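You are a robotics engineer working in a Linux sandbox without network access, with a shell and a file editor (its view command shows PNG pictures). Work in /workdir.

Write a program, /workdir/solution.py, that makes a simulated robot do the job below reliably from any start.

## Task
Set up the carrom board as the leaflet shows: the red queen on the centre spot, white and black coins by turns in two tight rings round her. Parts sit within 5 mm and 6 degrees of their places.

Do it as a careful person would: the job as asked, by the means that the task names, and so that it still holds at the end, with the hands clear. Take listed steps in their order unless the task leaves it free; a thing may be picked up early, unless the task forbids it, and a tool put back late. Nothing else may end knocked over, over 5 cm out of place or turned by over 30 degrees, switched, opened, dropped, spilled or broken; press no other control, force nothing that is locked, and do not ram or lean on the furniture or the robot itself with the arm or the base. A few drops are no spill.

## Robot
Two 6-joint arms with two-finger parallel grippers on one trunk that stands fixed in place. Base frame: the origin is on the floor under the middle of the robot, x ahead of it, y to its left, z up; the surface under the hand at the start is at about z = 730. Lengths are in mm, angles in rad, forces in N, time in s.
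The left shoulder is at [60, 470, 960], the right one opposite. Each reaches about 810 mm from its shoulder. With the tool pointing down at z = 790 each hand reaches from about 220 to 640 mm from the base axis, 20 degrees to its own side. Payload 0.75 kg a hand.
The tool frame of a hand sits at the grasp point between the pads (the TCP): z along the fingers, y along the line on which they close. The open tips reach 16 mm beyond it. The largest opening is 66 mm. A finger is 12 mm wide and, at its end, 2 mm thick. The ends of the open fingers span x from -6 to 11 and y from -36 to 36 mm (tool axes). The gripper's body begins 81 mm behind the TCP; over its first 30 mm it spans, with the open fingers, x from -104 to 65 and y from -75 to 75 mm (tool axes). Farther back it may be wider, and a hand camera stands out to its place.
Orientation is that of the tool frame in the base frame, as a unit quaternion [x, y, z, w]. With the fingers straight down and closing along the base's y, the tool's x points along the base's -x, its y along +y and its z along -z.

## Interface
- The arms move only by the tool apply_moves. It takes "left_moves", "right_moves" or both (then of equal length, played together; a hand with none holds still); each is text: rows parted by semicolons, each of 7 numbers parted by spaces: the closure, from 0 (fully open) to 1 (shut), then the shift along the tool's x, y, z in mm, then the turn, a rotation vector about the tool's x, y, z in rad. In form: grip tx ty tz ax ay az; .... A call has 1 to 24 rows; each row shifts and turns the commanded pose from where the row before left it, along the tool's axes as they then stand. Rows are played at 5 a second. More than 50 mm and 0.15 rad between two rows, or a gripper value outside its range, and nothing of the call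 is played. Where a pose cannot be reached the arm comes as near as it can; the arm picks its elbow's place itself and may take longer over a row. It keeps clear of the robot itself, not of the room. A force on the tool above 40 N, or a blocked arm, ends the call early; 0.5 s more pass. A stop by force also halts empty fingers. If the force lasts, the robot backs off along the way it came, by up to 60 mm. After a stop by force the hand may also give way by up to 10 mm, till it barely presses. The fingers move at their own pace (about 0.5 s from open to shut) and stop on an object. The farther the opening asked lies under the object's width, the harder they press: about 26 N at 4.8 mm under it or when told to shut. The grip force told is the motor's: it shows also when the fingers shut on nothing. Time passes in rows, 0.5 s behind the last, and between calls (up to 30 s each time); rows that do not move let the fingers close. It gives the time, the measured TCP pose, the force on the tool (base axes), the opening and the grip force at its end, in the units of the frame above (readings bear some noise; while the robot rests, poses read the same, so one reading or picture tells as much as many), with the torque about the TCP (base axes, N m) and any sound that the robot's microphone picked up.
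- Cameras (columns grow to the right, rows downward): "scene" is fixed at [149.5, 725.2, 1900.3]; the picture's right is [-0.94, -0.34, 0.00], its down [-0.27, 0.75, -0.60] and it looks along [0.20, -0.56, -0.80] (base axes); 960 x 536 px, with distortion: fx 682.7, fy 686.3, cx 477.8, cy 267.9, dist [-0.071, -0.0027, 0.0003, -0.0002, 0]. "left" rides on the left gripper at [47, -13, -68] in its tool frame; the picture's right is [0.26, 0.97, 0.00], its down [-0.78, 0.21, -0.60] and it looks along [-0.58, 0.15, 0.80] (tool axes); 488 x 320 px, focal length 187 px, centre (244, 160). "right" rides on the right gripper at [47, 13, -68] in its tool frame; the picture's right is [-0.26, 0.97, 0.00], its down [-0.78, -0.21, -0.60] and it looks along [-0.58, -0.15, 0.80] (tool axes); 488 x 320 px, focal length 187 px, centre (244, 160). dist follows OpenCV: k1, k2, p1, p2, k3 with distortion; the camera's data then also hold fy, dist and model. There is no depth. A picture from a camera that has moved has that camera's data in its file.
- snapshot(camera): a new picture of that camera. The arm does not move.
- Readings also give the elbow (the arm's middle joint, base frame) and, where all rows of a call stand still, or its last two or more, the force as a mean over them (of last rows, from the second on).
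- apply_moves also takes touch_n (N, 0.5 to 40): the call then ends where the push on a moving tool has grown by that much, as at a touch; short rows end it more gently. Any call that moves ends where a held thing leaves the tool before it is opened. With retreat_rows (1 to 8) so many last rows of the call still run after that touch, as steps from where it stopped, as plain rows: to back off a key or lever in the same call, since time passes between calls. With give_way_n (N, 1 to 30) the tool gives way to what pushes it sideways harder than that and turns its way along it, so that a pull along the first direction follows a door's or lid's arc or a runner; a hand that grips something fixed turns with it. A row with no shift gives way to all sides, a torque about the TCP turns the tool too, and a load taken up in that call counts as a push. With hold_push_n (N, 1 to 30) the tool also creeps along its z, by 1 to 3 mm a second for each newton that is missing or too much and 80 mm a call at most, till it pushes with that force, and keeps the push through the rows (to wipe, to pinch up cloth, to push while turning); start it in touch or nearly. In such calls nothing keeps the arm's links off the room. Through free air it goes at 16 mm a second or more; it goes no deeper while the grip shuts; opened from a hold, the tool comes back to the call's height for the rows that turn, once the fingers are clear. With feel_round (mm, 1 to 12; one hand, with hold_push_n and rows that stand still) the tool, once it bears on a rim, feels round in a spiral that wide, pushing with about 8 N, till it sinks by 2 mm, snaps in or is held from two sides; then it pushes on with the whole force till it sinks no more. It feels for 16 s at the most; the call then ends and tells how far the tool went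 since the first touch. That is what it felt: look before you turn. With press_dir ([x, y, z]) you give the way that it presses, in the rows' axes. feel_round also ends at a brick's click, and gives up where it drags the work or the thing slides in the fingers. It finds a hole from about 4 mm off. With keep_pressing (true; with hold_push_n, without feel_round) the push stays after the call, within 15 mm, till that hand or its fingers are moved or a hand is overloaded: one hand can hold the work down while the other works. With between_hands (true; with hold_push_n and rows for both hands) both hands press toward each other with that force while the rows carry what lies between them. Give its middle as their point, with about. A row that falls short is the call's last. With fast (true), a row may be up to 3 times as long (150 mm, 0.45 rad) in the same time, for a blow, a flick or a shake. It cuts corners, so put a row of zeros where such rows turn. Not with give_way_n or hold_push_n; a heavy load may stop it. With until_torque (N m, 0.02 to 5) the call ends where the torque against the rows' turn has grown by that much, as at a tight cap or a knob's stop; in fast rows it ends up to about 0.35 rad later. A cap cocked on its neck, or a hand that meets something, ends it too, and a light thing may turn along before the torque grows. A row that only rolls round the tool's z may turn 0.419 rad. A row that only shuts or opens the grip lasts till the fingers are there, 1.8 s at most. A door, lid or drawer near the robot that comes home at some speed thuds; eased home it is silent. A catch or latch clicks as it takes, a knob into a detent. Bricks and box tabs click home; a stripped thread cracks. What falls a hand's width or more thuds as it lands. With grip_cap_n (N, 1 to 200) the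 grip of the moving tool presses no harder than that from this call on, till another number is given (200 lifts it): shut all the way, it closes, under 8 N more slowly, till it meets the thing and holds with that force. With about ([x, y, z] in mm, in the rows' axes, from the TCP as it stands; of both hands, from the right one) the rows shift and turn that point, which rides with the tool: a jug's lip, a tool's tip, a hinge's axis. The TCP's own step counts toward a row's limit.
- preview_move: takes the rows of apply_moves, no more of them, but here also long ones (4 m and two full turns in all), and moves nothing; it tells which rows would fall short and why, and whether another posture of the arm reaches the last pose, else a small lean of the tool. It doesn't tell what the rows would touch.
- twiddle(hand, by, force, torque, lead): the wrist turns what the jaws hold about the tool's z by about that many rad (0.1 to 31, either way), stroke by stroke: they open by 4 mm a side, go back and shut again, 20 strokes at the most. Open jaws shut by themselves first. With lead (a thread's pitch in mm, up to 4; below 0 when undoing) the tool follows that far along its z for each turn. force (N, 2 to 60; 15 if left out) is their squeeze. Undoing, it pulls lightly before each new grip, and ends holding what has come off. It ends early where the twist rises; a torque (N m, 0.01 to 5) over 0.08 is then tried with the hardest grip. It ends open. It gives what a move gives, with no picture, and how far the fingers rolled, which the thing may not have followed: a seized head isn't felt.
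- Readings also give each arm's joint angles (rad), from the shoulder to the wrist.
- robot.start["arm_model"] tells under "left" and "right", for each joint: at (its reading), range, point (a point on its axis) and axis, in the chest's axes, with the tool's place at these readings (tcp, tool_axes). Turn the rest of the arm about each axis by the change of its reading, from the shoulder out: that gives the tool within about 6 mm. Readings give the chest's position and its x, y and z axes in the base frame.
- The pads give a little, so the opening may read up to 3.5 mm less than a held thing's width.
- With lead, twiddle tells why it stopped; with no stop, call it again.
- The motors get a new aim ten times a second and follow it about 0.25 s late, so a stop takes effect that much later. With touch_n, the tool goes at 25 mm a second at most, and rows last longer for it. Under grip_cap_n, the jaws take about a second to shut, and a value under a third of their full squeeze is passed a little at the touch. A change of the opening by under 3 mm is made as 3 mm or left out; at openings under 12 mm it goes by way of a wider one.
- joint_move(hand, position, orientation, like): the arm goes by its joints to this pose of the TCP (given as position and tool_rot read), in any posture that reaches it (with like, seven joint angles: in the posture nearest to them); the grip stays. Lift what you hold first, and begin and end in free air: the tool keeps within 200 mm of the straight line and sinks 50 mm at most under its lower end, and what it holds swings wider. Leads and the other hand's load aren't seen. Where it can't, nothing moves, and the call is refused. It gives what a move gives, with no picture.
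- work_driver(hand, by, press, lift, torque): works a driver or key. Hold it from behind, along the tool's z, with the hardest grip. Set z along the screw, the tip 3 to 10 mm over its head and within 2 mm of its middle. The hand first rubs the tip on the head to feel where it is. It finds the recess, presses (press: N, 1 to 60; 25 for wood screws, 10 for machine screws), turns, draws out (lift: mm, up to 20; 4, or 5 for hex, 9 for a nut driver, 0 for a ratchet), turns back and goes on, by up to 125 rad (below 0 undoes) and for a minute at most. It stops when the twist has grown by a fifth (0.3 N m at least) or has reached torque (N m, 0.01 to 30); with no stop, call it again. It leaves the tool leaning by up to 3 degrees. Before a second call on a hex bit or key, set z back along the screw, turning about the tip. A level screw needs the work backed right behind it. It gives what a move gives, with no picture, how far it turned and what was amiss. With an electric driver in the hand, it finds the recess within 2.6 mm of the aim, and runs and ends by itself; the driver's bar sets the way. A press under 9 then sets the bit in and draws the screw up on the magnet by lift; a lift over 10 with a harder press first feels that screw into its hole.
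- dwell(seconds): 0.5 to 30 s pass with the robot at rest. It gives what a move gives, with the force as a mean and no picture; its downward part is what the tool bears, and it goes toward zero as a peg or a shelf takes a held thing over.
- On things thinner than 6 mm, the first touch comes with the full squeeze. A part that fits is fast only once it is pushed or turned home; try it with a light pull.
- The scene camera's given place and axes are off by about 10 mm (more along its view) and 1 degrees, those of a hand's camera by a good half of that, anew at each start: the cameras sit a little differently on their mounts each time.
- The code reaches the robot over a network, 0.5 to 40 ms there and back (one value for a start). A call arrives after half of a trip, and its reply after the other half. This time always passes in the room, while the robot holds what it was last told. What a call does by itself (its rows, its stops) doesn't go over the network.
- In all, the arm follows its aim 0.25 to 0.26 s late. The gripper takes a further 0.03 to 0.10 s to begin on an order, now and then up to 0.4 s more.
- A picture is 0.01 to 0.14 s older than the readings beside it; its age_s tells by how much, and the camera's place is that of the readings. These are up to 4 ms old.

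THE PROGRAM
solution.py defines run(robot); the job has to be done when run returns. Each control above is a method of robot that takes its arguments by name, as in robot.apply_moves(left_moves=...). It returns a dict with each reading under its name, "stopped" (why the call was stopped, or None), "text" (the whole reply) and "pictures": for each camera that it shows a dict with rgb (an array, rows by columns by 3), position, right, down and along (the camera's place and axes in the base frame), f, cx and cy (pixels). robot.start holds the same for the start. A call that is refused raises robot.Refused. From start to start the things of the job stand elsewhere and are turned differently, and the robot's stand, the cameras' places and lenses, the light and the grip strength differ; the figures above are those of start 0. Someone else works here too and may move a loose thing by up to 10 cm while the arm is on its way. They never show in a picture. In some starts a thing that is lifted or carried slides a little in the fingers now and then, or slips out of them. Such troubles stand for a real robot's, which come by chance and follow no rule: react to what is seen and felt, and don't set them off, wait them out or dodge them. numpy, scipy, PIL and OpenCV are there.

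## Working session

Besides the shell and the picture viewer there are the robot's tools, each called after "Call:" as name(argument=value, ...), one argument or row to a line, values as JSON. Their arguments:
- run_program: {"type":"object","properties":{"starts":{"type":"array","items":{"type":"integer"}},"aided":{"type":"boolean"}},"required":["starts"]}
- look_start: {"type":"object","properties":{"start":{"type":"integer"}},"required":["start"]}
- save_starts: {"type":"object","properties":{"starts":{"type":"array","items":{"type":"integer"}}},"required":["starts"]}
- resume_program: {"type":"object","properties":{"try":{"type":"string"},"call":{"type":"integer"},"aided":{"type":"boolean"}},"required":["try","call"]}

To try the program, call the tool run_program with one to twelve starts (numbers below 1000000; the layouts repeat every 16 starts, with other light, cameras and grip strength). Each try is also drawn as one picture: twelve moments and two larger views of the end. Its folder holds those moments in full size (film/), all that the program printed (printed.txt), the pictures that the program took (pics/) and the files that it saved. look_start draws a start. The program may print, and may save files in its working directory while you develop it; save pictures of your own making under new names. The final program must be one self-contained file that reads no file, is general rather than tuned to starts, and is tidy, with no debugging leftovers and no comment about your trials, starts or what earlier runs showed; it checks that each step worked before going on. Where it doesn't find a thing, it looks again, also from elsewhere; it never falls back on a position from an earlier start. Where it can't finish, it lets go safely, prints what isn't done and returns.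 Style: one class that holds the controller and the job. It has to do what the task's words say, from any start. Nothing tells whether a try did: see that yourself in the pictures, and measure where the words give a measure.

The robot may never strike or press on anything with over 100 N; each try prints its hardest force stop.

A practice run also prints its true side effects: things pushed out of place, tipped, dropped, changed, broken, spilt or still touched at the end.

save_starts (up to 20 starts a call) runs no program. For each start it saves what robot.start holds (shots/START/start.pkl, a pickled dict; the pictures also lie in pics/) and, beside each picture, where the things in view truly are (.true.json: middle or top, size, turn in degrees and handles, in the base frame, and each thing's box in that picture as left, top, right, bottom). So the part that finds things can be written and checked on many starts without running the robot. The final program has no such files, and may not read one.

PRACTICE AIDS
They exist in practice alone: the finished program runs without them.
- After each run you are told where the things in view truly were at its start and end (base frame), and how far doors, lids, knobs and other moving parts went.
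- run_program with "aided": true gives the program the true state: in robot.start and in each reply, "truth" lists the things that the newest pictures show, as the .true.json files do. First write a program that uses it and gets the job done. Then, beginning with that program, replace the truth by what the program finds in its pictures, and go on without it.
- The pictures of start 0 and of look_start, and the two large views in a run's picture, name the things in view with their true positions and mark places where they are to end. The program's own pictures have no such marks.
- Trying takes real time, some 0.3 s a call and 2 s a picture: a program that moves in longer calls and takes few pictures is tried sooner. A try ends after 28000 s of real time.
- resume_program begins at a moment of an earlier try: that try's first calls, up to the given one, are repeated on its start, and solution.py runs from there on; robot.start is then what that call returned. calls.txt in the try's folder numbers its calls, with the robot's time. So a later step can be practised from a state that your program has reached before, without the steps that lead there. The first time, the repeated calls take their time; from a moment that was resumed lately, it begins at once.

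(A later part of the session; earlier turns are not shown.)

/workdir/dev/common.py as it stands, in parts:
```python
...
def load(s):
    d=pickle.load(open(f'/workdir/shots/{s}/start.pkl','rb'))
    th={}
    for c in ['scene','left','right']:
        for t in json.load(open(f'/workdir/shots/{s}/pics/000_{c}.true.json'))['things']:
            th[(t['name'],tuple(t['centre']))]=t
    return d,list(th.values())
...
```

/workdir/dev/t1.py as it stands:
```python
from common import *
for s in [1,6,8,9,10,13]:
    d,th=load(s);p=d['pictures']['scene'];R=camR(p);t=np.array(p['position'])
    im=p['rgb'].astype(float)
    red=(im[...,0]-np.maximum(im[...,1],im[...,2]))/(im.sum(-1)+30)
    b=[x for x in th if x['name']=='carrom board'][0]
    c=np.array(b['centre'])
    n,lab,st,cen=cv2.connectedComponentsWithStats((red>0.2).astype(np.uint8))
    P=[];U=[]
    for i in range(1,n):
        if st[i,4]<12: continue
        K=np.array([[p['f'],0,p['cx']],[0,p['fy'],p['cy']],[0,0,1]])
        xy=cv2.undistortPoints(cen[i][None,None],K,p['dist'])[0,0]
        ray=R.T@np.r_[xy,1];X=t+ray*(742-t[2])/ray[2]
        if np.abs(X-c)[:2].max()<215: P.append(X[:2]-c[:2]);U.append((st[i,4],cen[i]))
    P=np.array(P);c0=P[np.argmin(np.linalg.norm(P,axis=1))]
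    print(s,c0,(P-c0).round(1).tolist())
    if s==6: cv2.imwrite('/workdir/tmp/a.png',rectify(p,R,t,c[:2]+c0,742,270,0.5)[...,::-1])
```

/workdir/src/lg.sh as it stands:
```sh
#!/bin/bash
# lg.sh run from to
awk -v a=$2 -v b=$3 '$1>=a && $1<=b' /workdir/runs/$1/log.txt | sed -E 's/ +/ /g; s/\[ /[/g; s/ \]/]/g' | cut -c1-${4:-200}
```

```bash
cd /workdir/src; ./lg.sh 014_start3 48 135 170
```

```text
48 drive l 5 goal [-20. 190. 90.] err [-0.3 -0.6 0.6] dq [-324 -41 35 10 10 -8] lag [-3 -8 -6 2 -4 -1]
49 look 1 heel [-21. 189.7 90.5] [-60.7 25.5] corr [-0.7 0.3 -0.2]
49 SEARCH black 0 [-90. -350. 0.]
50 drive l 9 goal [-110. 350. 90.] err [1.8 -0.4 1.6] dq [-205 -388 652 118 -60 -525] lag [-1 -37 2 1 2 -1]
51 drive r 4 goal [-106.2 -369. 110.] err [2.9 -0.8 2.5] dq [-292 -150 154 30 43 -158] lag [-1 -36 10 5 -4 0]
52 look 0 heel [-103.3 -369.8 112.5] [48.9 19.1] corr [0. 0. 0.]
52 seen b-8.0,-386.2,-12(1.0) b-213.8,-385.2,-11(1.0) b-159.5,-384.3,-13(1.0) b-107.9,-384.6,-11(1.0) b-59.0,-383.0,-10(1.0) b-108.4,-324.6,-11(1.0) b-57.9,-324.8,-10(1.0
53 drive r 2 goal [-76.7 -348.6 110.] err [2. -2.8 1.] dq [72 70 -92 -28 -3 112] lag [10 -5 -9 -5 -6 14]
54 look 1 heel [-74.2 -351.2 111.4] [47.9 19.2] corr [0.6 0.2 0.4]
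54 seen b-8.7,-386.7,-13(1.0) b-214.1,-384.9,-12(1.0) b-108.5,-384.8,-12(1.0) b-160.0,-384.2,-13(1.0) b-59.4,-383.3,-11(1.0) b-109.1,-324.5,-13(1.0) b-58.1,-325.2,-9(1.0)
55 drive r 5 goal [-190.5 -352.7 110.] err [3. 0.5 0.5] dq [-74 -273 371 69 22 -389] lag [-7 -35 9 6 3 -10]
56 look 0 heel [-187.5 -352.2 110.5] [62.5 18.9] corr [0. 0. 0.]
56 seen b-212.3,-386.1,-13(1.0) b-104.7,-385.9,-13(1.0) b-156.5,-385.0,-11(1.0) b-56.8,-384.1,-10(1.0) b-207.6,-326.7,-12(1.0) b-105.2,-325.5,-12(1.0) b-159.0,-323.7,-9(1
56 SEARCH white 0 [-90. 350. 0.]
57 drive l 2 goal [-98.9 373.3 110.] err [-0.8 0.5 0.8] dq [-60 -41 -12 -25 53 28] lag [-2 -33 -15 1 1 3]
58 look 0 heel [-99.7 373.9 110.8] [-69.5 18.8] corr [0. 0. 0.]
58 seen w-85.3,340.1,-9(1.0) w-37.9,339.8,-9(1.0) w-137.7,344.6,-8(1.0) w-83.9,398.0,-8(1.0) w-132.4,401.8,-9(1.0) w-184.5,404.6,-9(1.0) r17.4,395.3,-10(1.0) w-32.4,398.1
58 PICK left white [16.2 333.6 -9.6] [-53.7 18.9] t 58.0 26
59 drive l 8 goal [7.1 346.1 20.4] err [-1. 0.7 -1.] dq [-8 459 -455 -56 -28 301] lag [0 -3 -21 1 9 3]
60 look 0 heel [6. 346.8 19.4] [-54.2 17.7] corr [0. 0. 0.]
60 coin [13.5 332.2 -10.2] rel [16.2 -2.5 -29.6] sup 0.88
61 drive l 3 goal [7.3 340.6 0.9] err [1.9 0.8 0.8] dq [15 39 0 0 -58 0] lag [5 -6 -10 -2 -6 4]
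62 look 0 heel [9.2 341.5 1.7] [-54. 18.2] corr [0. 0. 0.]
62 coin [12.6 331.8 -11.1] rel [9.8 -2.9 -12.8] sup 0.83
63 drive l 2 goal [8.8 337. -12.1] err [2.1 -0.2 3.1] dq [12 29 0 0 -39 0] lag [5 -1 -8 -1 -4 0]
64 look 0 heel [10.9 336.7 -9.] [-53.9 18.7] corr [0. 0. 0.]
64 coin [13.1 331.7 -10.2] rel [5.3 -1.2 -1.3] sup 0.95
65 drive l 1 goal [9.8 336.1 -11.2] err [1.2 -0.5 2.4] dq [2 4 0 0 -1 0] lag [4 3 -8 -1 -2 0]
66 look 0 heel [11. 335.6 -8.8] [-54. 18.9] corr [0. 0. 0.]
66 coin [12.8 331.1 -9.9] rel [4.7 -1.2 -1.] sup 0.85
67 opening l 0.0 28.6 32.0
68 drive l 8 goal [9.9 338.9 12.] err [1.3 -0. 0.5] dq [-10 -46 0 0 66 0] lag [0 -43 -6 -2 10 0]
68 ASIDE left
69 drive l 20 goal [-138.1 102.1 10.] err [-0.3 2.2 -0.6] dq [522 117 -231 -102 101 229] lag [4 0 -25 -3 10 4]
70 look 1 heel [-137.6 104.2 10.1] [-75.7 17.4] corr [0.8 -0.2 0.7]
71 drive l 3 goal [-136.3 95.3 0.] err [0.2 -0.1 -0.6] dq [11 23 0 0 -62 0] lag [4 -6 -13 2 -8 -1]
72 opening l 44.0 43.5 0.0
73 drive l 8 goal [-138. 103.6 35.8] err [1.4 -0.3 1.6] dq [-13 -72 0 0 115 0] lag [-1 -44 -13 3 8 -1]
74 look 1 heel [-136.6 102.9 37.7] [-76. 18.] corr [0.1 -0.5 0.3]
74 coin [-134.4 90.6 0.] rel [12.5 -0.8 -37.7] sup 0.82
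74 PICK right white [-134.4 90.6 0.] [76.8 18.9] t 77.6 36
75 drive l 10 goal [-110. 350. 90.] err [0.3 1.3 -1.2] dq [-463 -492 693 184 -120 -557] lag [0 -38 -4 6 10 -1]
76 drive r 19 goal [-138. 75.5 30.] err [-0.5 0.9 -0.5] dq [1015 837 -1043 -226 20 944] lag [2 -6 -12 6 4 0]
77 look 1 heel [-139.1 75.9 26.8] [76.9 17.2] corr [-0.6 -0.5 -2.7]
77 coin [-135. 90.6 -0.] rel [15.3 -0.6 -26.9] sup 0.72
78 drive r 3 goal [-137.4 80.4 11.] err [-0.3 0.2 1.2] dq [6 33 0 0 -53 0] lag [2 -4 -5 2 -7 -3]
79 look 1 heel [-138.1 80.9 11.8] [76.9 17.9] corr [-0.4 0.3 -0.4]
79 coin [-135.1 90.4 0.] rel [9.9 -0.7 -11.8] sup 0.73
80 drive r 3 goal [-136.6 84.2 -1.] err [-1.2 -1.5 -0.5] dq [5 27 0 0 -44 0] lag [3 -5 -5 1 -14 -3]
81 look 1 heel [-137.7 82.8 -1.4] [76.7 18.1] corr [0.1 0.2 0.1]
81 coin [-135.1 90.4 0.] rel [8.1 -0.8 1.4] sup 0.63
82 drive r 1 goal [-136.5 84.6 -1.] err [-0.7 0.3 -0.5] dq [1 0 0 0 -11 0] lag [1 -6 -5 4 -9 -7]
83 look 1 heel [-137.2 85.1 -1.3] [76.7 18.6] corr [-0.1 0.2 0.2]
83 coin [-135.2 90.3 -0.] rel [5.5 -0.7 1.3] sup 0.62
84 opening r 0.0 28.6 32.2
85 drive r 8 goal [-136.6 82.3 12.] err [-0.8 -2.9 -2.9] dq [-6 -27 0 0 46 0] lag [-3 -51 -8 2 -2 4]
85 LAY [30.8 53.3 0.]
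87 drive r 24 goal [13.5 23.5 10.] err [-1.6 -0.5 -2.4] dq [-236 248 -507 -66 249 138] lag [0 0 -29 3 15 -1]
88 look 1 heel [12.7 23.3 8.1] [59.9 17.2] corr [0.7 0.3 0.5]
89 drive r 3 goal [17. 29.5 0.] err [0.2 0.9 -0.7] dq [5 17 0 0 -53 0] lag [3 -8 -13 -3 -9 6]
90 opening r 44.0 43.5 0.1
91 drive r 3 goal [6. 10.7 2.] err [-0.3 -0. -1.1] dq [-18 -13 0 0 115 0] lag [-5 -57 -8 1 0 1]
92 look 1 heel [6.5 10.4 1.2] [59.8 14.] corr [0.8 -0.3 0.3]
92 coin [19.9 34.9 -0.2] rel [27.9 0.7 -1.4] sup 0.73
93 opening r 14.0 13.6 0.1
94 drive r 5 goal [16.1 27.9 0.5] err [-0.2 -0.7 -1.7] dq [17 10 0 0 -97 0] lag [4 -7 -12 -3 -1 6]
95 look 1 heel [16.3 27.5 -0.4] [60.1 18.4] corr [0.4 0.3 0.8]
95 coin [28. 49.4 -0.1] rel [24.8 0.8 0.3] sup 0.70
96 drive r 4 goal [18.7 30.7 0.5] err [-0.2 0.4 -0.4] dq [2 0 0 0 -19 0] lag [4 -15 -8 -3 -6 6]
97 look 1 heel [19.1 31.4 1.2] [60.1 19.4] corr [0.6 0.3 1.1]
97 coin [30.8 53.4 -0.2] rel [24.9 0.9 -1.3] sup 0.77
98 drive r 8 goal [6.7 9.7 31.2] err [-1.2 -0. -2.2] dq [-21 -61 0 0 169 0] lag [-6 -54 -6 1 1 2]
99 drive r 5 goal [-13.3 -21.2 90.] err [-0.5 0.3 -1.6] dq [-25 -308 397 21 -186 -49] lag [-4 -52 1 1 -4 0]
100 look 1 heel [-13.8 -20.8 88.8] [59.6 18.9] corr [0.1 -0. 0.4]
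100 seen w31.3,53.9,-0(0.7)
100 STATE w0.7 - - - - - - - - - - - - - - - - - - | loose bbbbbbbbbrwwwwwwww
100 PICK right black [-8.7 -386.7 -12.6] [35.1 18.9] t 111.1 53
101 drive r 17 goal [-21.4 -395.6 17.4] err [0.8 -0.9 0.5] dq [-751 -191 665 303 -412 -624] lag [4 -5 6 12 -9 -8]
102 look 0 heel [-20.5 -396.5 17.9] [34.3 20.2] corr [0. 0. 0.]
102 coin [-11.1 -385.2 -11.8] rel [14.2 4.1 -29.7] sup 1.00
103 drive r 3 goal [-19.7 -391.2 -0.8] err [2.5 -0.5 2.] dq [12 57 -28 0 0 0] lag [4 -2 -10 6 -1 0]
104 look 0 heel [-17.2 -391.7 1.2] [35.1 19.4] corr [0. 0. 0.]
104 coin [-11.6 -385.1 -11.6] rel [8.3 2.2 -12.8] sup 0.97
105 drive r 3 goal [-16.6 -388.6 -12.6] err [1. -0.4 2.2] dq [7 42 -22 0 0 0] lag [6 1 -13 -5 -1 7]
106 look 0 heel [-15.6 -389. -10.4] [35.2 19.] corr [0. 0. 0.]
106 coin [-11.4 -385.4 -11.8] rel [5.5 0.5 -1.4] sup 0.90
107 drive r 1 goal [-15.9 -388.6 -12.8] err [-0.3 0.2 1.3] dq [1 7 -3 0 0 0] lag [5 4 -16 -1 -1 3]
108 look 0 heel [-16.2 -388.4 -11.5] [35.3 18.8] corr [0. 0. 0.]
108 coin [-11.7 -384.8 -11.9] rel [5.8 0.3 -0.4] sup 0.82
109 opening r 0.0 28.5 32.2
110 drive r 8 goal [-18.1 -390.4 13.] err [0.7 -1.4 1.2] dq [-6 -76 45 0 0 0] lag [-1 -41 6 6 -5 -2]
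110 LAY [46.2 26.7 0.]
112 drive r 26 goal [28.9 -3.2 10.] err [-0.8 -1.1 -1.4] dq [724 502 -1010 -297 477 606] lag [3 1 -28 -1 13 2]
113 look 1 heel [27.6 -3.9 7.7] [60. 17.3] corr [-0.6 0.4 -0.9]
114 drive r 3 goal [32.4 2.9 0.] err [2.1 1.9 1.2] dq [7 17 0 0 -55 0] lag [3 -5 -10 2 -3 -5]
115 opening r 44.0 43.5 0.0
116 drive r 3 goal [22.4 -15.6 2.] err [1.4 -0.1 2.] dq [-21 -14 0 0 115 0] lag [-2 -51 -8 -1 3 2]
117 look 1 heel [23.9 -15.7 4.7] [59.7 15.1] corr [0.2 0.1 0.8]
117 coin [37.3 10. -0.1] rel [28.9 1.4 -4.8] sup 0.55
118 opening r 14.0 13.4 0.0
119 drive r 5 goal [31.9 1.9 0.5] err [0.8 -0.9 2.4] dq [20 15 0 0 -98 0] lag [6 2 -8 -1 -9 2]
120 look 1 heel [33.6 0.5 3.8] [59.9 18.9] corr [0.9 -0.5 0.9]
120 coin [43.2 19.1 -0.1] rel [20.9 1. -3.8] sup 0.48
121 drive r 4 goal [35.7 6.5 0.5] err [2.5 1.8 2.6] dq [7 8 0 0 -34 0] lag [4 -1 3 4 -5 -3]
122 look 1 heel [38.1 8. 3.5] [59.9 20.5] corr [-0.1 -0.3 0.4]
122 coin [47.5 26.5 -0.1] rel [20.8 1.1 -3.6] sup 0.48
123 drive r 8 goal [25.5 -13.6 33.5] err [-2.4 -1.1 -7.1] dq [-24 -62 0 0 168 0] lag [-3 -59 -4 1 6 2]
124 drive r 6 goal [-13.3 -21.2 90.] err [0.3 0.8 -0.5] dq [31 -297 364 -4 -154 21] lag [3 -53 4 3 -4 0]
125 look 1 heel [-12.9 -19.9 90.4] [59.5 19.1] corr [0.1 0.4 0.9]
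125 seen w31.4,53.7,-0(0.8) b47.5,26.4,-0(0.6)
125 STATE w0.7 b1.4 - - - - - - - - - - - - - - - - - | loose bbbbbbbbrwwwwwwww
125 PICK right black [-56.8 -384.1 -10.5] [39.8 18.9] t 142.4 70
126 drive r 18 goal [-68.7 -394. 19.5] err [0.1 -1.2 1.3] dq [-778 -291 858 427 -463 -857] lag [5 0 6 17 -12 -16]
127 look 0 heel [-68.7 -395.2 20.8] [38.5 20.4] corr [0. 0. 0.]
127 coin [-58.7 -383.1 -11.8] rel [15.3 3.3 -32.6] sup 1.00
128 drive r 3 goal [-66.8 -389.8 -0.8] err [2.1 -0.5 1.9] dq [14 73 -37 0 0 0] lag [7 1 -13 1 -4 0]
129 look 0 heel [-64.8 -390.3 1.1] [39.3 19.4] corr [0. 0. 0.]
129 coin [-59. -383.5 -11.8] rel [8.8 1.6 -12.9] sup 0.98
130 drive r 3 goal [-63.7 -387.4 -12.8] err [3.3 -0.1 2.2] dq [7 47 -25 0 0 0] lag [4 1 -9 1 -2 -2]
131 look 0 heel [-60.4 -387.5 -10.6] [39.7 18.9] corr [0. 0. 0.]
131 coin [-58.9 -383.6 -11.8] rel [3.7 2.1 -1.3] sup 0.77
132 drive r 1 goal [-62.9 -386.9 -12.8] err [2.5 -0.6 2.3] dq [1 4 4 0 0 0] lag [5 4 10 0 -2 3]
133 look 0 heel [-60.3 -387.5 -10.5] [39.9 18.9] corr [0. 0. 0.]
133 coin [-58.9 -383.7 -11.5] rel [3.5 2. -1.] sup 0.82
134 drive r 1 goal [-62.8 -387. -12.5] err [2.2 0. 1.8] dq [0 3 4 0 0 0] lag [3 6 13 5 -2 -7]
135 look 0 heel [-60.6 -387. -10.7] [39.7 18.8] corr [0. 0. 0.]
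135 coin [-58.9 -383.3 -11.5] rel [3.6 1.8 -0.9] sup 0.75
```

```bash
cd /workdir/src; ./lg.sh 014_start9 48 120 190
```

```text
48 drive l 5 goal [-20.5 190.3 89.9] err [-1.2 2.5 -1.2] dq [-290 56 -138 3 74 18] lag [0 6 -44 -3 17 5]
49 look 1 heel [-22.8 192.1 89.1] [-54.5 26.7] corr [-1.1 -0.7 0.4]
49 SEARCH black 0 [-90. -350. 0.]
50 drive l 12 goal [-110. 350. 90.] err [2.3 -0.4 0.4] dq [-173 -503 905 49 -237 -294] lag [-2 -44 0 2 3 -5]
51 drive r 4 goal [-110. -365. 110.] err [1.5 0.8 1.2] dq [-227 -154 206 50 -5 -170] lag [-5 -41 3 5 3 -6]
52 look 1 heel [-107.7 -365.3 111.2] [37.5 19.2] corr [0.8 -1.1 0.]
52 seen b-188.7,-419.3,-14(1.0) b-133.9,-409.4,-13(1.0) b-83.5,-401.5,-12(1.0) b-35.3,-392.5,-12(1.0) b-193.9,-360.1,-13(1.0) b-146.3,-349.1,-13(1.0) b-93.3,-342.9,-10(1.0) b-43.6,-334.6,-12
53 drive r 2 goal [-80.5 -344.3 110.] err [0.9 -0.4 -0.4] dq [54 77 -124 -35 33 111] lag [5 -12 -7 -4 -1 4]
54 look 1 heel [-79.5 -344.8 109.7] [36.1 18.9] corr [0.1 -0.1 0.1]
54 seen b-189.1,-419.1,-13(1.0) b-135.5,-409.8,-14(1.0) b-84.3,-401.7,-12(1.0) b13.7,-387.3,-12(1.0) b-194.2,-360.2,-12(1.0) b-147.3,-349.1,-13(1.0) b-94.0,-342.7,-12(1.0) b-44.6,-335.0,-9(1
54 SEARCH white 1 [-90. 350. 0.]
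55 drive l 2 goal [-105.1 370. 110.] err [1.9 0.3 -0.7] dq [-41 -40 -6 -11 56 5] lag [-1 -47 -14 -4 11 5]
56 look 0 heel [-103.2 370.2 109.3] [-54.3 19.1] corr [0. 0. 0.]
56 seen w-30.1,367.8,-8(1.0) w-76.7,375.4,-8(1.0) w-128.4,388.0,-9(1.0) w-178.4,395.0,-9(1.0) w-15.4,424.7,-9(1.0) w-113.6,444.0,-9(1.0) w-164.7,455.0,-9(1.0) r33.5,414.1,-10(1.0) w21.0,354.
56 PICK left white [-15.4 424.7 -8.7] [-38.2 18.9] t 57.2 27
57 drive l 8 goal [-27.6 434.2 21.3] err [0.2 0.4 -1.] dq [-143 317 -262 -26 -35 146] lag [2 -7 -16 6 9 -1]
58 look 0 heel [-27.4 434.7 20.3] [-38.3 17.1] corr [0. 0. 0.]
58 coin [-15.2 422.7 -3.8] rel [16.9 -1.8 -24.1] sup 0.98
59 drive l 3 goal [-23.5 429.2 7.2] err [-0.6 0.4 -1.2] dq [11 27 0 0 -51 0] lag [2 -8 -7 5 -7 -2]
60 look 0 heel [-24.1 429.6 6.] [-38.6 17.8] corr [0. 0. 0.]
60 coin [-14.8 422.5 -3.] rel [11.7 0.2 -9.1] sup 0.95
61 drive l 3 goal [-20.1 426.7 -4.] err [-2. -0. -1.8] dq [6 22 0 0 -45 0] lag [1 -9 -7 6 -11 -2]
62 look 0 heel [-22.1 426.7 -5.8] [-38.7 18.3] corr [0. 0. 0.]
62 coin [-15.4 422. -4.6] rel [8.2 0.6 1.3] sup 0.98
63 drive l 1 goal [-20.1 425.8 -5.6] err [0.8 -0.2 0.5] dq [2 1 0 0 -11 0] lag [2 -8 -7 3 -5 0]
64 look 0 heel [-19.4 425.6 -5.] [-38.6 19.] corr [0. 0. 0.]
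64 coin [-15. 422.3 -4.3] rel [5.4 0.1 0.8] sup 0.90
65 opening l 0.0 28.9 19.7
66 drive l 8 goal [-21.5 427.1 12.4] err [-0.2 0.8 0.2] dq [-6 -34 0 0 53 0] lag [-1 -47 -6 1 4 -3]
66 ASIDE left
68 drive l 25 goal [-139.8 101.6 10.] err [-0.2 0.9 -1.3] dq [584 301 -602 -81 301 165] lag [1 -8 -14 3 3 -2]
69 look 1 heel [-140. 102.1 9.2] [-67.5 17.1] corr [-0. -0.4 0.5]
70 drive l 3 goal [-137.1 95.1 0.] err [0.6 -0.7 2.2] dq [6 19 0 0 -53 0] lag [3 -9 5 0 -14 1]
71 drive l 1 goal [-137.1 95.1 0.] err [1.3 -1.1 1.] dq [0 3 0 0 1 0] lag [1 -7 4 0 10 1]
72 opening l 44.0 43.7 0.0
73 drive l 8 goal [-139.1 102.5 37.9] err [-2.3 1.9 -3.1] dq [-8 -65 0 0 106 0] lag [-3 -45 -21 2 15 -3]
74 look 1 heel [-140.6 104.8 34.7] [-67.7 17.] corr [0.8 0.4 -0.1]
74 coin [-134.5 91.6 -0.] rel [14.6 0.7 -34.8] sup 0.90
74 PICK right white [-134.5 91.6 -0.] [65.2 18.9] t 79.8 40
75 drive l 12 goal [-110. 350. 90.] err [1.2 -1.3 1.9] dq [-408 -553 861 117 -301 -319] lag [-3 -40 0 4 1 -3]
76 drive r 19 goal [-141. 77.5 30.] err [-0.1 -1.3 -0.5] dq [789 554 -751 -127 179 381] lag [4 -3 -22 2 8 0]
77 look 1 heel [-143.1 77.7 28.2] [65.5 16.8] corr [-2. 1.5 -1.3]
77 coin [-134.3 91.6 0.] rel [16.3 -2.2 -28.1] sup 0.80
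78 drive r 3 goal [-138.7 82.1 11.] err [-0.5 1.6 0.2] dq [2 32 0 0 -60 0] lag [1 -11 -7 2 -9 4]
79 look 1 heel [-138.8 83.2 11.1] [65.5 18.1] corr [0.5 -0.6 -0.1]
79 coin [-134.6 91.6 0.] rel [9.4 -0.3 -11.1] sup 0.80
80 drive r 2 goal [-137.2 85.9 -1.] err [0.9 1.7 1.1] dq [3 23 0 0 -38 0] lag [2 -10 -2 -2 -2 3]
81 look 1 heel [-136.6 87.7 0.1] [65.2 19.3] corr [-0.2 -0. -0.1]
81 coin [-134.8 91.4 0.1] rel [4.1 -0.1 -0.] sup 0.65
82 opening r 0.0 28.9 19.5
83 drive r 8 goal [-137.8 84.9 12.] err [1.8 -0.7 0.5] dq [-4 -25 0 0 44 0] lag [-4 -49 -9 2 12 -1]
83 LAY [30.8 53.3 0.]
84 drive r 19 goal [-38.1 1. 10.] err [-73.2 -40.2 -0.2] dq [-166 94 -179 -128 52 381] lag [-4 342 -729 -64 401 100]
85 look 1 heel [-110.4 -40.1 9.7] [40. 21.2] corr [0.8 -0.9 -0.1]
87 drive r 29 goal [-32.5 5.2 0.] err [18.8 28.6 364.6] dq [9 155 0 0 -705 0] lag [9 418 -752 -2971 -650 2977]
88 STOP the right arm: stopped in row 21 (right hand): the force on the tool passed its limit at 4 [-102.7 -52.6 35.1]
88 RECOVER
90 STOP the right arm: it found no way there; nothing moved [-102.8 -55.8 104.8]
90 RECOVER
92 STOP the right arm: it found no way there; nothing moved [-104.3 -58. 180.]
92 RECOVER
94 STOP the right arm: it found no way there; nothing moved [-105.2 -57.4 181.]
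94 RECOVER
96 STOP the right arm: it found no way there; nothing moved [-105.2 -57.4 184.1]
96 RECOVER
98 STOP the right arm: it found no way there; nothing moved [-105.5 -57.3 186.5]
98 RECOVER
100 STOP the right arm: it found no way there; nothing moved [-105.4 -56.8 189.7]
100 RECOVER
102 STOP the right arm: it found no way there; nothing moved [-105.6 -57. 191.9]
102 RECOVER
105 drive r 13 goal [-118.8 -78.2 110.] err [-0.7 4.9 4.6] dq [-124 27 485 341 428 -341] lag [-113 24 -43 345 -67 -333]
106 look 1 heel [-117.5 -71.1 115.9] [56.2 20.6] corr [1.9 2.2 1.3]
106 seen 
107 drive r 10 goal [-15.9 -20.3 89.9] err [-73.3 -36.5 22.] dq [-106 491 -817 294 -304 -118] lag [-102 395 -694 289 -291 -188]
108 look 1 heel [-89. -57.1 111.7] [51.1 22.3] corr [0.2 -0.2 -0.1]
108 seen 
108 STATE - - - - - - - - - - - - - - - - - - - | loose bbbbbbbbbrwwwwwwww
108 ASIDE right
109 drive r 19 goal [-140. 78.6 10.] err [-4.1 0.5 2.4] dq [152 383 -390 280 -88 -218] lag [-75 44 -112 279 -97 -246]
110 look 1 heel [-144.5 79.1 11.5] [63. 20.1] corr [-0.3 0.1 -0.9]
111 drive r 3 goal [-137.2 85. 0.] err [-40.1 19.6 1.4] dq [-2 53 -62 0 0 0] lag [-80 25 -59 282 -64 -253]
112 opening r 44.0 43.2 0.1
113 drive r 8 goal [-178.1 94.5 38.7] err [-24.6 19.2 -23.7] dq [-4 -111 96 0 0 0] lag [-62 -107 32 293 -63 -256]
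114 look 0 heel [-202.7 113.7 15.] [69.5 18.4] corr [0. 0. 0.]
114 coin [-181.6 109.3 0.] rel [3.2 -21.3 -15.] sup 0.00
114 PICK right white [-181.6 109.3 0.] [69.4 18.9] t 135.0 73
115 drive r 6 goal [-187.1 94.8 30.] err [-11.7 24.7 22.] dq [-117 -55 59 293 16 -247] lag [-112 11 27 282 24 -282]
116 look 1 heel [-197.5 119.8 53.9] [66.5 21.3] corr [1.2 0.4 1.9]
116 coin [-180.1 108.2 -0.] rel [-3.6 -20.6 -53.9] sup 0.70
117 drive r 4 goal [-183.8 98.4 11.] err [-44.8 33.5 18.5] dq [-39 82 -21 0 0 0] lag [-95 75 -95 284 -62 -269]
118 look 0 heel [-228.6 131.9 29.5] [70.8 21.1] corr [0. 0. 0.]
118 RECOVER
119 drive r 8 goal [-228.6 131.9 42.] err [-0.7 -12.3 -9.3] dq [0 -30 16 0 0 0] lag [-81 -47 -33 284 -59 -266]
120 drive r 8 goal [-234.9 107.7 110.] err [2. 1.3 2.8] dq [-84 -134 -29 286 -203 -302] lag [-90 -27 -54 291 -61 -250]
```

```bash
cd /workdir/runs/014_start9; ls; sed -n 83,92p calls.txt | cut -c1-1800
```

```text
calls.txt
film
film.png
log.txt
pics
printed.txt
solution.py
views.pkl
83 93.5 s apply_moves
84 95.6 s apply_moves
85 95.6 s snapshot
86 101.0 s apply_moves
87 103.3 s apply_moves
88 107.9 s apply_moves
89 109.2 s apply_moves
90 110.8 s apply_moves
91 111.5 s apply_moves
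92 112.2 s apply_moves
```

```bash
cd /workdir/src; ./lg.sh 014_start3 136 340 150 | grep -v "drive\|look" | head -150
```

```text
137 coin [-59.3 -383.2 -11.4] rel [3.8 1.6 -0.4] sup 0.82
139 coin [-58.6 -383.4 -11.9] rel [3.5 1.8 -1.] sup 0.72
140 opening r 0.0 28.5 31.6
141 LAY [0. 53.3 0.]
146 opening r 44.0 43.5 0.0
148 coin [-12.9 32.6 -0.1] rel [25.4 -0.7 -3.6] sup 0.00
149 opening r 14.0 13.4 0.0
151 coin [-4.8 45.9 -0.1] rel [21.2 1.5 -3.8] sup 0.53
153 coin [-0.9 51.5 -0.1] rel [20.9 1.7 -3.5] sup 0.58
155 coin [0.4 53.1 -0.1] rel [21. 1.7 -3.5] sup 0.55
158 seen b47.6,26.5,-0(0.7) w31.3,53.7,-0(0.7) b1.1,54.1,-0(0.7)
158 STATE w0.6 b1.4 b1.3 - - - - - - - - - - - - - - - - | loose bbbbbbbrwwwwwwww
158 PICK right black [-104.7 -385.9 -13.] [43.8 18.9] t 177.8 89
160 coin [-106.4 -385. -11.3] rel [13.5 1.9 -30.] sup 1.00
162 coin [-106.4 -385.1 -11.2] rel [9.3 1.9 -12.5] sup 0.97
164 coin [-106.5 -385.4 -11.2] rel [5.3 1.2 -0.8] sup 0.82
165 opening r 0.0 28.3 31.8
166 LAY [15.4 26.7 0.]
171 opening r 44.0 44.3 0.1
173 coin [3. 6.4 -0.3] rel [26.6 -0.4 -2.9] sup 0.77
174 opening r 14.0 14.2 0.1
176 coin [12.6 18.7 -0.2] rel [24. -0.1 -1.9] sup 0.72
178 coin [14.6 26.3 -0.1] rel [25.9 0.1 1.6] sup 0.53
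181 seen b15.2,26.0,-0(0.8) b47.8,27.2,-0(0.7) b1.2,54.1,-0(0.7) w31.2,53.8,-0(0.6)
181 STATE w0.6 b1.7 b1.4 b0.7 - - - - - - - - - - - - - - - | loose bbbbbbrwwwwwwww
181 PICK left white [-32.4 398.1 -9.3] [-58.5 18.9] t 208.8 106
184 coin [-32.2 396.8 -9.7] rel [17. -1.6 -31.3] sup 0.88
186 coin [-32. 397.2 -9.3] rel [8.3 -0.7 -11.8] sup 0.75
188 coin [-33. 396.1 -11.1] rel [4.9 -1.9 -1.6] sup 0.80
190 coin [-32.9 395.9 -10.8] rel [4.6 -1.8 -1.5] sup 0.85
192 coin [-32.5 396.5 -10.6] rel [4.5 -1.7 -1.3] sup 0.82
194 coin [-32.4 396.5 -10.4] rel [4.6 -1.6 -1.1] sup 0.78
195 opening l 0.0 28.6 31.4
196 ASIDE left
200 opening l 44.0 43.5 0.1
202 coin [-134.1 88.8 -0.1] rel [15.9 -0.4 -35.1] sup 0.90
202 PICK right white [-134.1 88.8 -0.1] [76.7 18.9] t 233.1 120
205 coin [-134.1 88.9 0.] rel [16.2 -2.1 -28.2] sup 0.65
207 coin [-134.5 89. -0.] rel [12.4 1. -9.5] sup 0.77
209 coin [-134.8 88.5 -0.] rel [7.1 -0.8 1.7] sup 0.68
210 opening r 0.0 28.6 31.8
211 LAY [61.6 0. 0.]
215 opening r 44.0 43.5 0.0
217 coin [49.9 -15.9 -0.1] rel [32.7 -1. 0.2] sup 0.68
218 opening r 14.0 13.6 0.2
220 coin [58.5 -3.5 -0.1] rel [25. 0.6 1.1] sup 0.72
222 coin [61.9 1.4 -0.1] rel [24.8 0.8 -0.2] sup 0.75
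225 seen b15.2,25.9,-0(0.8) w62.8,1.1,-0(0.8) b47.5,26.4,-0(0.7) w31.3,53.7,-0(0.7) b1.1,54.0,-0(0.6)
225 STATE w0.6 b1.3 b1.3 b0.8 w1.6 - - - - - - - - - - - - - - | loose bbbbbbrwwwwwww
225 PICK left white [-37.9 339.8 -8.7] [-51.2 18.9] t 264.0 139
228 RECOVER
231 seen w-86.4,337.2,-7(1.0) w-85.6,395.1,-8(1.0) w-133.3,398.8,-7(1.0) w-184.8,401.5,-7(1.0) r14.6,392.0,-7(1.0) w12.9,315.3,-8(0.9) w-139.1,341.6,-
233 seen b15.2,25.9,-0(0.8) b47.6,26.4,-0(0.7) w62.9,1.1,-0(0.7) b1.0,54.1,-0(0.7) w31.3,53.8,-0(0.6)
233 STATE w0.7 b1.4 b1.3 b0.8 w1.7 - - - - - - - - - - - - - - | loose bbbbbbrwwwwwww
233 PICK left white [12.9 315.3 -8.] [-55.6 18.9] t 276.6 144
236 coin [8.8 313.1 -11.] rel [15.4 -3.4 -31.7] sup 0.92
238 coin [8.5 313.2 -11.1] rel [10.3 0. -9.7] sup 0.87
240 coin [8.5 313.9 -10.8] rel [6.6 -0.8 -1.6] sup 0.83
242 coin [8.5 312.9 -10.8] rel [6.1 -1. -2.2] sup 0.85
244 coin [8.5 313.7 -11.3] rel [5. -1.3 -1.8] sup 0.87
246 coin [9.3 313.6 -9.8] rel [4.2 -1.3 -1.2] sup 0.93
247 opening l 0.0 28.5 31.9
248 ASIDE left
252 opening l 44.0 43.5 0.0
254 coin [-137. 90.7 -0.] rel [13.4 0.4 -33.5] sup 0.70
254 PICK right white [-137. 90.7 -0.] [77. 18.9] t 300.9 160
257 coin [-136.6 90.5 -0.] rel [14.2 -1.9 -27.8] sup 0.52
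259 coin [-136.8 90.6 0.] rel [11.8 0.1 -9.2] sup 0.67
261 coin [-137.3 90.1 -0.] rel [6.3 0.7 1.5] sup 0.65
262 opening r 0.0 28.6 32.0
263 LAY [-30.8 53.3 0.]
267 opening r 44.0 43.5 0.1
269 coin [-41.3 34.7 -0.2] rel [28. 1.6 -4.1] sup 0.78
270 opening r 14.0 13.6 0.1
272 coin [-35.7 47. -0.1] rel [22.2 2.4 -3.6] sup 0.63
274 coin [-31.3 53.3 -0.1] rel [22. 2.6 -3.1] sup 0.55
277 seen b15.2,26.0,-0(0.8) w31.4,53.7,-0(0.8) w62.8,1.1,-0(0.8) b47.5,26.5,-0(0.7) w-30.8,53.8,0(0.7) b1.1,54.1,-0(0.7)
277 STATE w0.7 b1.3 b1.3 b0.7 w1.6 w0.4 - - - - - - - - - - - - - | loose bbbbbbrwwwwww
277 PICK left white [-85.6 395.1 -8.] [-56.8 18.9] t 330.1 176
280 coin [-85.9 394.8 -7.8] rel [14.8 -2.5 -33.2] sup 0.92
282 coin [-86.6 393.8 -6.1] rel [8.8 0.4 -11.3] sup 0.92
284 coin [-85.5 393.7 -5.5] rel [6.1 -0.9 1.3] sup 0.90
285 opening l 0.0 28.6 32.3
286 ASIDE left
292 opening l 44.0 43.5 0.1
294 coin [-135. 90.8 -0.] rel [14.6 2.9 -35.1] sup 0.95
294 PICK right white [-135. 90.8 -0.] [76.9 18.9] t 353.6 189
297 coin [-134.5 90.8 0.] rel [13.8 -2.2 -29.1] sup 0.63
299 coin [-134.4 91. -0.] rel [12.2 1.3 -9.9] sup 0.68
301 coin [-135.2 90.4 -0.] rel [7.6 0.8 1.7] sup 0.65
303 coin [-135.1 90.5 -0.] rel [4.9 -0.4 1.5] sup 0.58
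304 opening r 0.0 28.6 31.7
305 LAY [30.8 0. 0.]
309 opening r 44.0 43.5 0.0
311 coin [20.5 -17.8 -0.2] rel [29.7 -0.1 0.2] sup 0.77
312 opening r 14.0 13.6 0.1
314 coin [26.4 -5.7 -0.1] rel [25. 0.4 1.3] sup 0.73
316 coin [29.2 -0.2 -0.] rel [25.1 0.5 0.4] sup 0.85
318 coin [30.2 0.4 -0.1] rel [25.2 1.6 0.1] sup 0.87
321 seen w30.5,0.1,-0(0.9) b15.1,26.0,-0(0.8) w62.9,1.0,-0(0.8) w-30.9,53.8,-0(0.7) w31.2,53.7,-0(0.7) b47.5,26.5,-0(0.7) b1.0,54.2,-0(0.7)
321 STATE w0.6 b1.3 b1.3 b0.8 w1.6 w0.4 w0.3 - - - - - - - - - - - - | loose bbbbbbrwwwww
321 PICK left white [-86.4 337.2 -7.3] [-68.1 18.9] t 386.4 206
324 coin [-88.9 336.5 -8.2] rel [13.8 -4.8 -32.] sup 0.98
326 coin [-88.8 335.8 -8.6] rel [8.5 -1.5 -12.3] sup 0.72
328 coin [-90.9 335.7 -10.3] rel [5.2 -2. -1.3] sup 0.82
330 coin [-89.6 336.1 -10.4] rel [4.6 -0.6 -1.4] sup 0.83
332 coin [-89.6 336.2 -10.5] rel [4.3 -0.9 -1.8] sup 0.77
334 coin [-90.2 336.5 -10.8] rel [3.6 -0.9 -1.1] sup 0.92
335 opening l 0.0 28.6 31.7
```

```bash
cd /workdir; cat > solution.py <<'E'
def run(robot):
    print(robot.start.get('stopped'));print(robot.start['text'][:1500])
E
```

```text
(no output)
```

Call:
resume_program(
  try="014_start9",
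  call=84,
)

```text
start 9: the program ran to its end; ended at 96 s after 0 calls; force stops 0; side effects: carrom white8 is still touched; picture: runs/015_start9/film.png
truly, at the start (base frame, mm): carrom board middle [638.0, -97.0, 744.0], turned -90.0 degrees; red queen middle [665.0, 313.0, 740.0], turned -12.0 degrees; white carrom coin middle [455.0, 295.0, 740.0], turned -12.0 degrees; white carrom coin middle [505.0, 288.0, 740.0], turned -12.0 degrees; white carrom coin middle [556.0, 275.0, 740.0], turned -12.0 degrees; white carrom coin middle [603.0, 267.0, 740.0], turned -12.0 degrees; white carrom coin middle [654.0, 253.0, 740.0], turned -12.0 degrees; white carrom coin middle [469.0, 355.0, 740.0], turned -12.0 degrees; white carrom coin middle [519.0, 343.0, 740.0], turned -12.0 degrees; white carrom coin middle [566.0, 332.0, 740.0], turned -12.0 degrees; white carrom coin middle [617.0, 324.0, 740.0], turned -12.0 degrees; black carrom coin middle [452.0, -516.0, 740.0], turned 8.0 degrees; black carrom coin middle [506.0, -506.0, 740.0], turned 8.0 degrees; black carrom coin middle [555.0, -498.0, 740.0], turned 8.0 degrees; black carrom coin middle [602.0, -489.0, 740.0], turned 8.0 degrees; black carrom coin middle [652.0, -484.0, 740.0], turned 8.0 degrees
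truly, at the end (base frame, mm): carrom board middle [638.0, -97.0, 744.0], turned -90.0 degrees; red queen middle [665.0, 313.0, 740.0], turned -12.0 degrees; white carrom coin middle [455.0, 295.0, 740.0], turned -12.0 degrees; white carrom coin middle [505.0, 288.0, 740.0], turned -12.0 degrees; white carrom coin middle [556.0, 275.0, 740.0], turned -12.0 degrees; white carrom coin middle [603.0, 267.0, 740.0], turned -12.0 degrees; white carrom coin middle [654.0, 253.0, 740.0], turned -12.0 degrees; white carrom coin middle [469.0, 355.0, 740.0], turned -12.0 degrees; white carrom coin middle [519.0, 343.0, 740.0], turned -12.0 degrees; white carrom coin middle [566.0, 332.0, 740.0], turned -12.0 degrees; white carrom coin middle [531.0, -135.0, 759.0], turned -68.0 degrees; black carrom coin middle [452.0, -516.0, 740.0], turned 8.0 degrees; black carrom coin middle [506.0, -506.0, 740.0], turned 8.0 degrees; black carrom coin middle [602.0, -489.0, 740.0], turned 8.0 degrees; black carrom coin middle [652.0, -484.0, 740.0], turned 8.0 degrees; black carrom coin middle [447.0, -458.0, 740.0], turned 8.0 degrees
None
clock: 95.6
left_position: [522.7, 254.0, 855.8]
left_tool_rot: [0.863, -0.476, 0.15, 0.076]
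left_contact_force: [9.0, -3.6, -4.9]
left_torque: [0.04, -0.09, 0.03]
left_grip_width: 43.7
left_grip_force: 0.0
left_joint angles: [0.361, 0.497, 0.0, 1.6, 0.276, 0.78, 2.325]
left_elbow: [243.1, 401.0, 1194.9]
right_position: [529.0, -144.7, 774.1]
right_tool_rot: [0.945, 0.265, 0.169, -0.096]
right_contact_force: [12.7, 8.9, -4.1]
right_torque: [-0.13, 0.38, 0.05]
right_grip_width: 28.9
right_grip_force: 20.0
right_joint angles: [0.578, 0.773, 0.0, 1.419, 0.15, 0.571, 3.061]
right_elbow: [271.0, -332.0, 1132.9]
right hand out of reach, approached as far as the arm can: row 8 (row 8: joint 6 at its end (1 is at the shoulder); short by 17.0 mm and 0.052 rad)
right joints allow a turn about the tool's z of: [0.0, -6.109]
chest position: [0.1, -0.1, 960.0]
chest axes: [[1.0, 0.0, 0.0], [0.0, 1.0, 0.0], [0.0, 0.0, 1.0]]
```

```bash
cd /workdir/src; python3 - <<'E'
import pickle,numpy as np
s=pickle.load(open('/workdir/shots/9/start.pkl','rb'))
for h in ('left','right'):
    m=s['arm_model'][h]
    for k in m: print(h,k,np.round(m[k],3).tolist())
E
cat t1.py
```

```text
left at [0.919, 0.358, 0.0, 1.237, 0.0, 1.562, 0.918]
left range [[-3.054, 3.054], [-1.815, 1.222], [0.0, 0.0], [0.035, 3.107], [-3.054, 3.054], [-1.833, 2.199], [-3.054, 3.054]]
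left point [[60.0, 470.0, -48.0], [60.0, 470.0, 0.0], [60.0, 470.0, 0.0], [157.6, 342.0, 260.1], [278.8, 183.0, 255.1], [339.4, 103.5, 252.7], [338.4, 104.8, 147.9]]
left axis [[0.0, 0.0, -1.0], [0.795, 0.606, 0.0], [0.0, 0.0, 0.0], [0.795, 0.606, 0.0], [-0.606, 0.795, 0.025], [0.795, 0.606, -0.0], [0.01, -0.012, 1.0]]
import sys,pickle,time
sys.path.insert(0,'../dev')
exec(open('p1.py').read()+open('p2.py').read())
from sheet import sheet
np.set_printoptions(precision=2,suppress=True,linewidth=180)
class R: pass
def draw(c,v,coins):
    im=np.clip(v.image-4,0,255).astype(np.uint8).copy()
    if v.on_board:
        for u in project(v,v.camera,c.marks):
            if 0<=u[0]<487 and 0<=u[1]<319: im[int(round(u[1])),int(round(u[0]))]=(0,255,0)
    for k in coins:
        for u in project(v,v.camera,c.coin_outline(k.kind,k.at,v.camera[:3,3])[0]):
            if 0<=u[0]<487 and 0<=u[1]<319: im[int(round(u[1])),int(round(u[0]))]={'white':(0,0,255),'black':(255,255,0),'red':(0,255,255)}[k.kind]
    cv2.drawContours(im,cv2.findContours(np.uint8(v.clear),cv2.RETR_LIST,1)[0],-1,(255,0,255),1)
    return im
ims=[];keep=[]
for s in (6,1):
    m,L=pickle.load(open(f'../runs/005_start{s}/log.pkl','rb'))
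    r=R();r.start=pickle.load(open(f'../shots/{s}/start.pkl','rb'));c=Carrom(r)
    def get(h,tag):
        l=[l for l in L if l['cam']==h and l['tag']==tag][0]
        c.reading=l['last'];r.snapshot=lambda camera:{'pictures':{camera:l['pic']}}
        c.state[PLAY[h]]=0;c.loosen(PLAY[h],ARM_SIGMA[2])
        return c.picture(h)
    r.snapshot=lambda camera:r.start
    for h in ('right','left'):
        tips=[]
        for tag in('cal66','cal44','cal24'):
            v=get(h,tag);tips+=c.fingertip_edges(v,-1)+c.fingertip_edges(v,1)
        print(s,h,len(tips),c.fit_mount(v,tips),c.state[MOUNT[h]]*[57,57,57,1,1,1],np.array([(project(v,c.mount(h),p)-u)@n for p,u,n in tips]).ravel())
        v=get(h,'relay860');t=time.time();print('find',c.find_board(v,2),time.time()-t,c.state[BASE],c.state[OFFSET[h]]*57.3)
        for tag in('cal66','park','tray900','tray850','tray800','tray775'):
            v=get(h,tag);t=time.time();v=c.look(h);ok=v.on_board;t1=time.time()
            coins=c.find_coins(v,c.heel(h),220)
            print(tag,ok,'%.2f %.2f'%(t1-t,time.time()-t1),len(coins),' '.join('%s%.0f,%.0f,%.1f(%.1f)'%(k.kind[0],*k.at,k.support) for k in sorted(coins,key=lambda k:k.at[0])))
            if tag in('tray900','tray800','tray775','park'):ims.append(draw(c,v,coins))
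            if tag=='tray775': keep.append((v,coins))
    b=[t for t in r.start['truth'] if 'board' in t['name']] if 'truth' in r.start else None
sheet(ims,4)
Traceback (most recent call last):
  File "<stdin>", line 5, in <module>
numpy._core._exceptions._UFuncOutputCastingError: Cannot cast ufunc 'multiply' output from dtype('float64') to dtype('bool') with casting rule 'same_kind'
```

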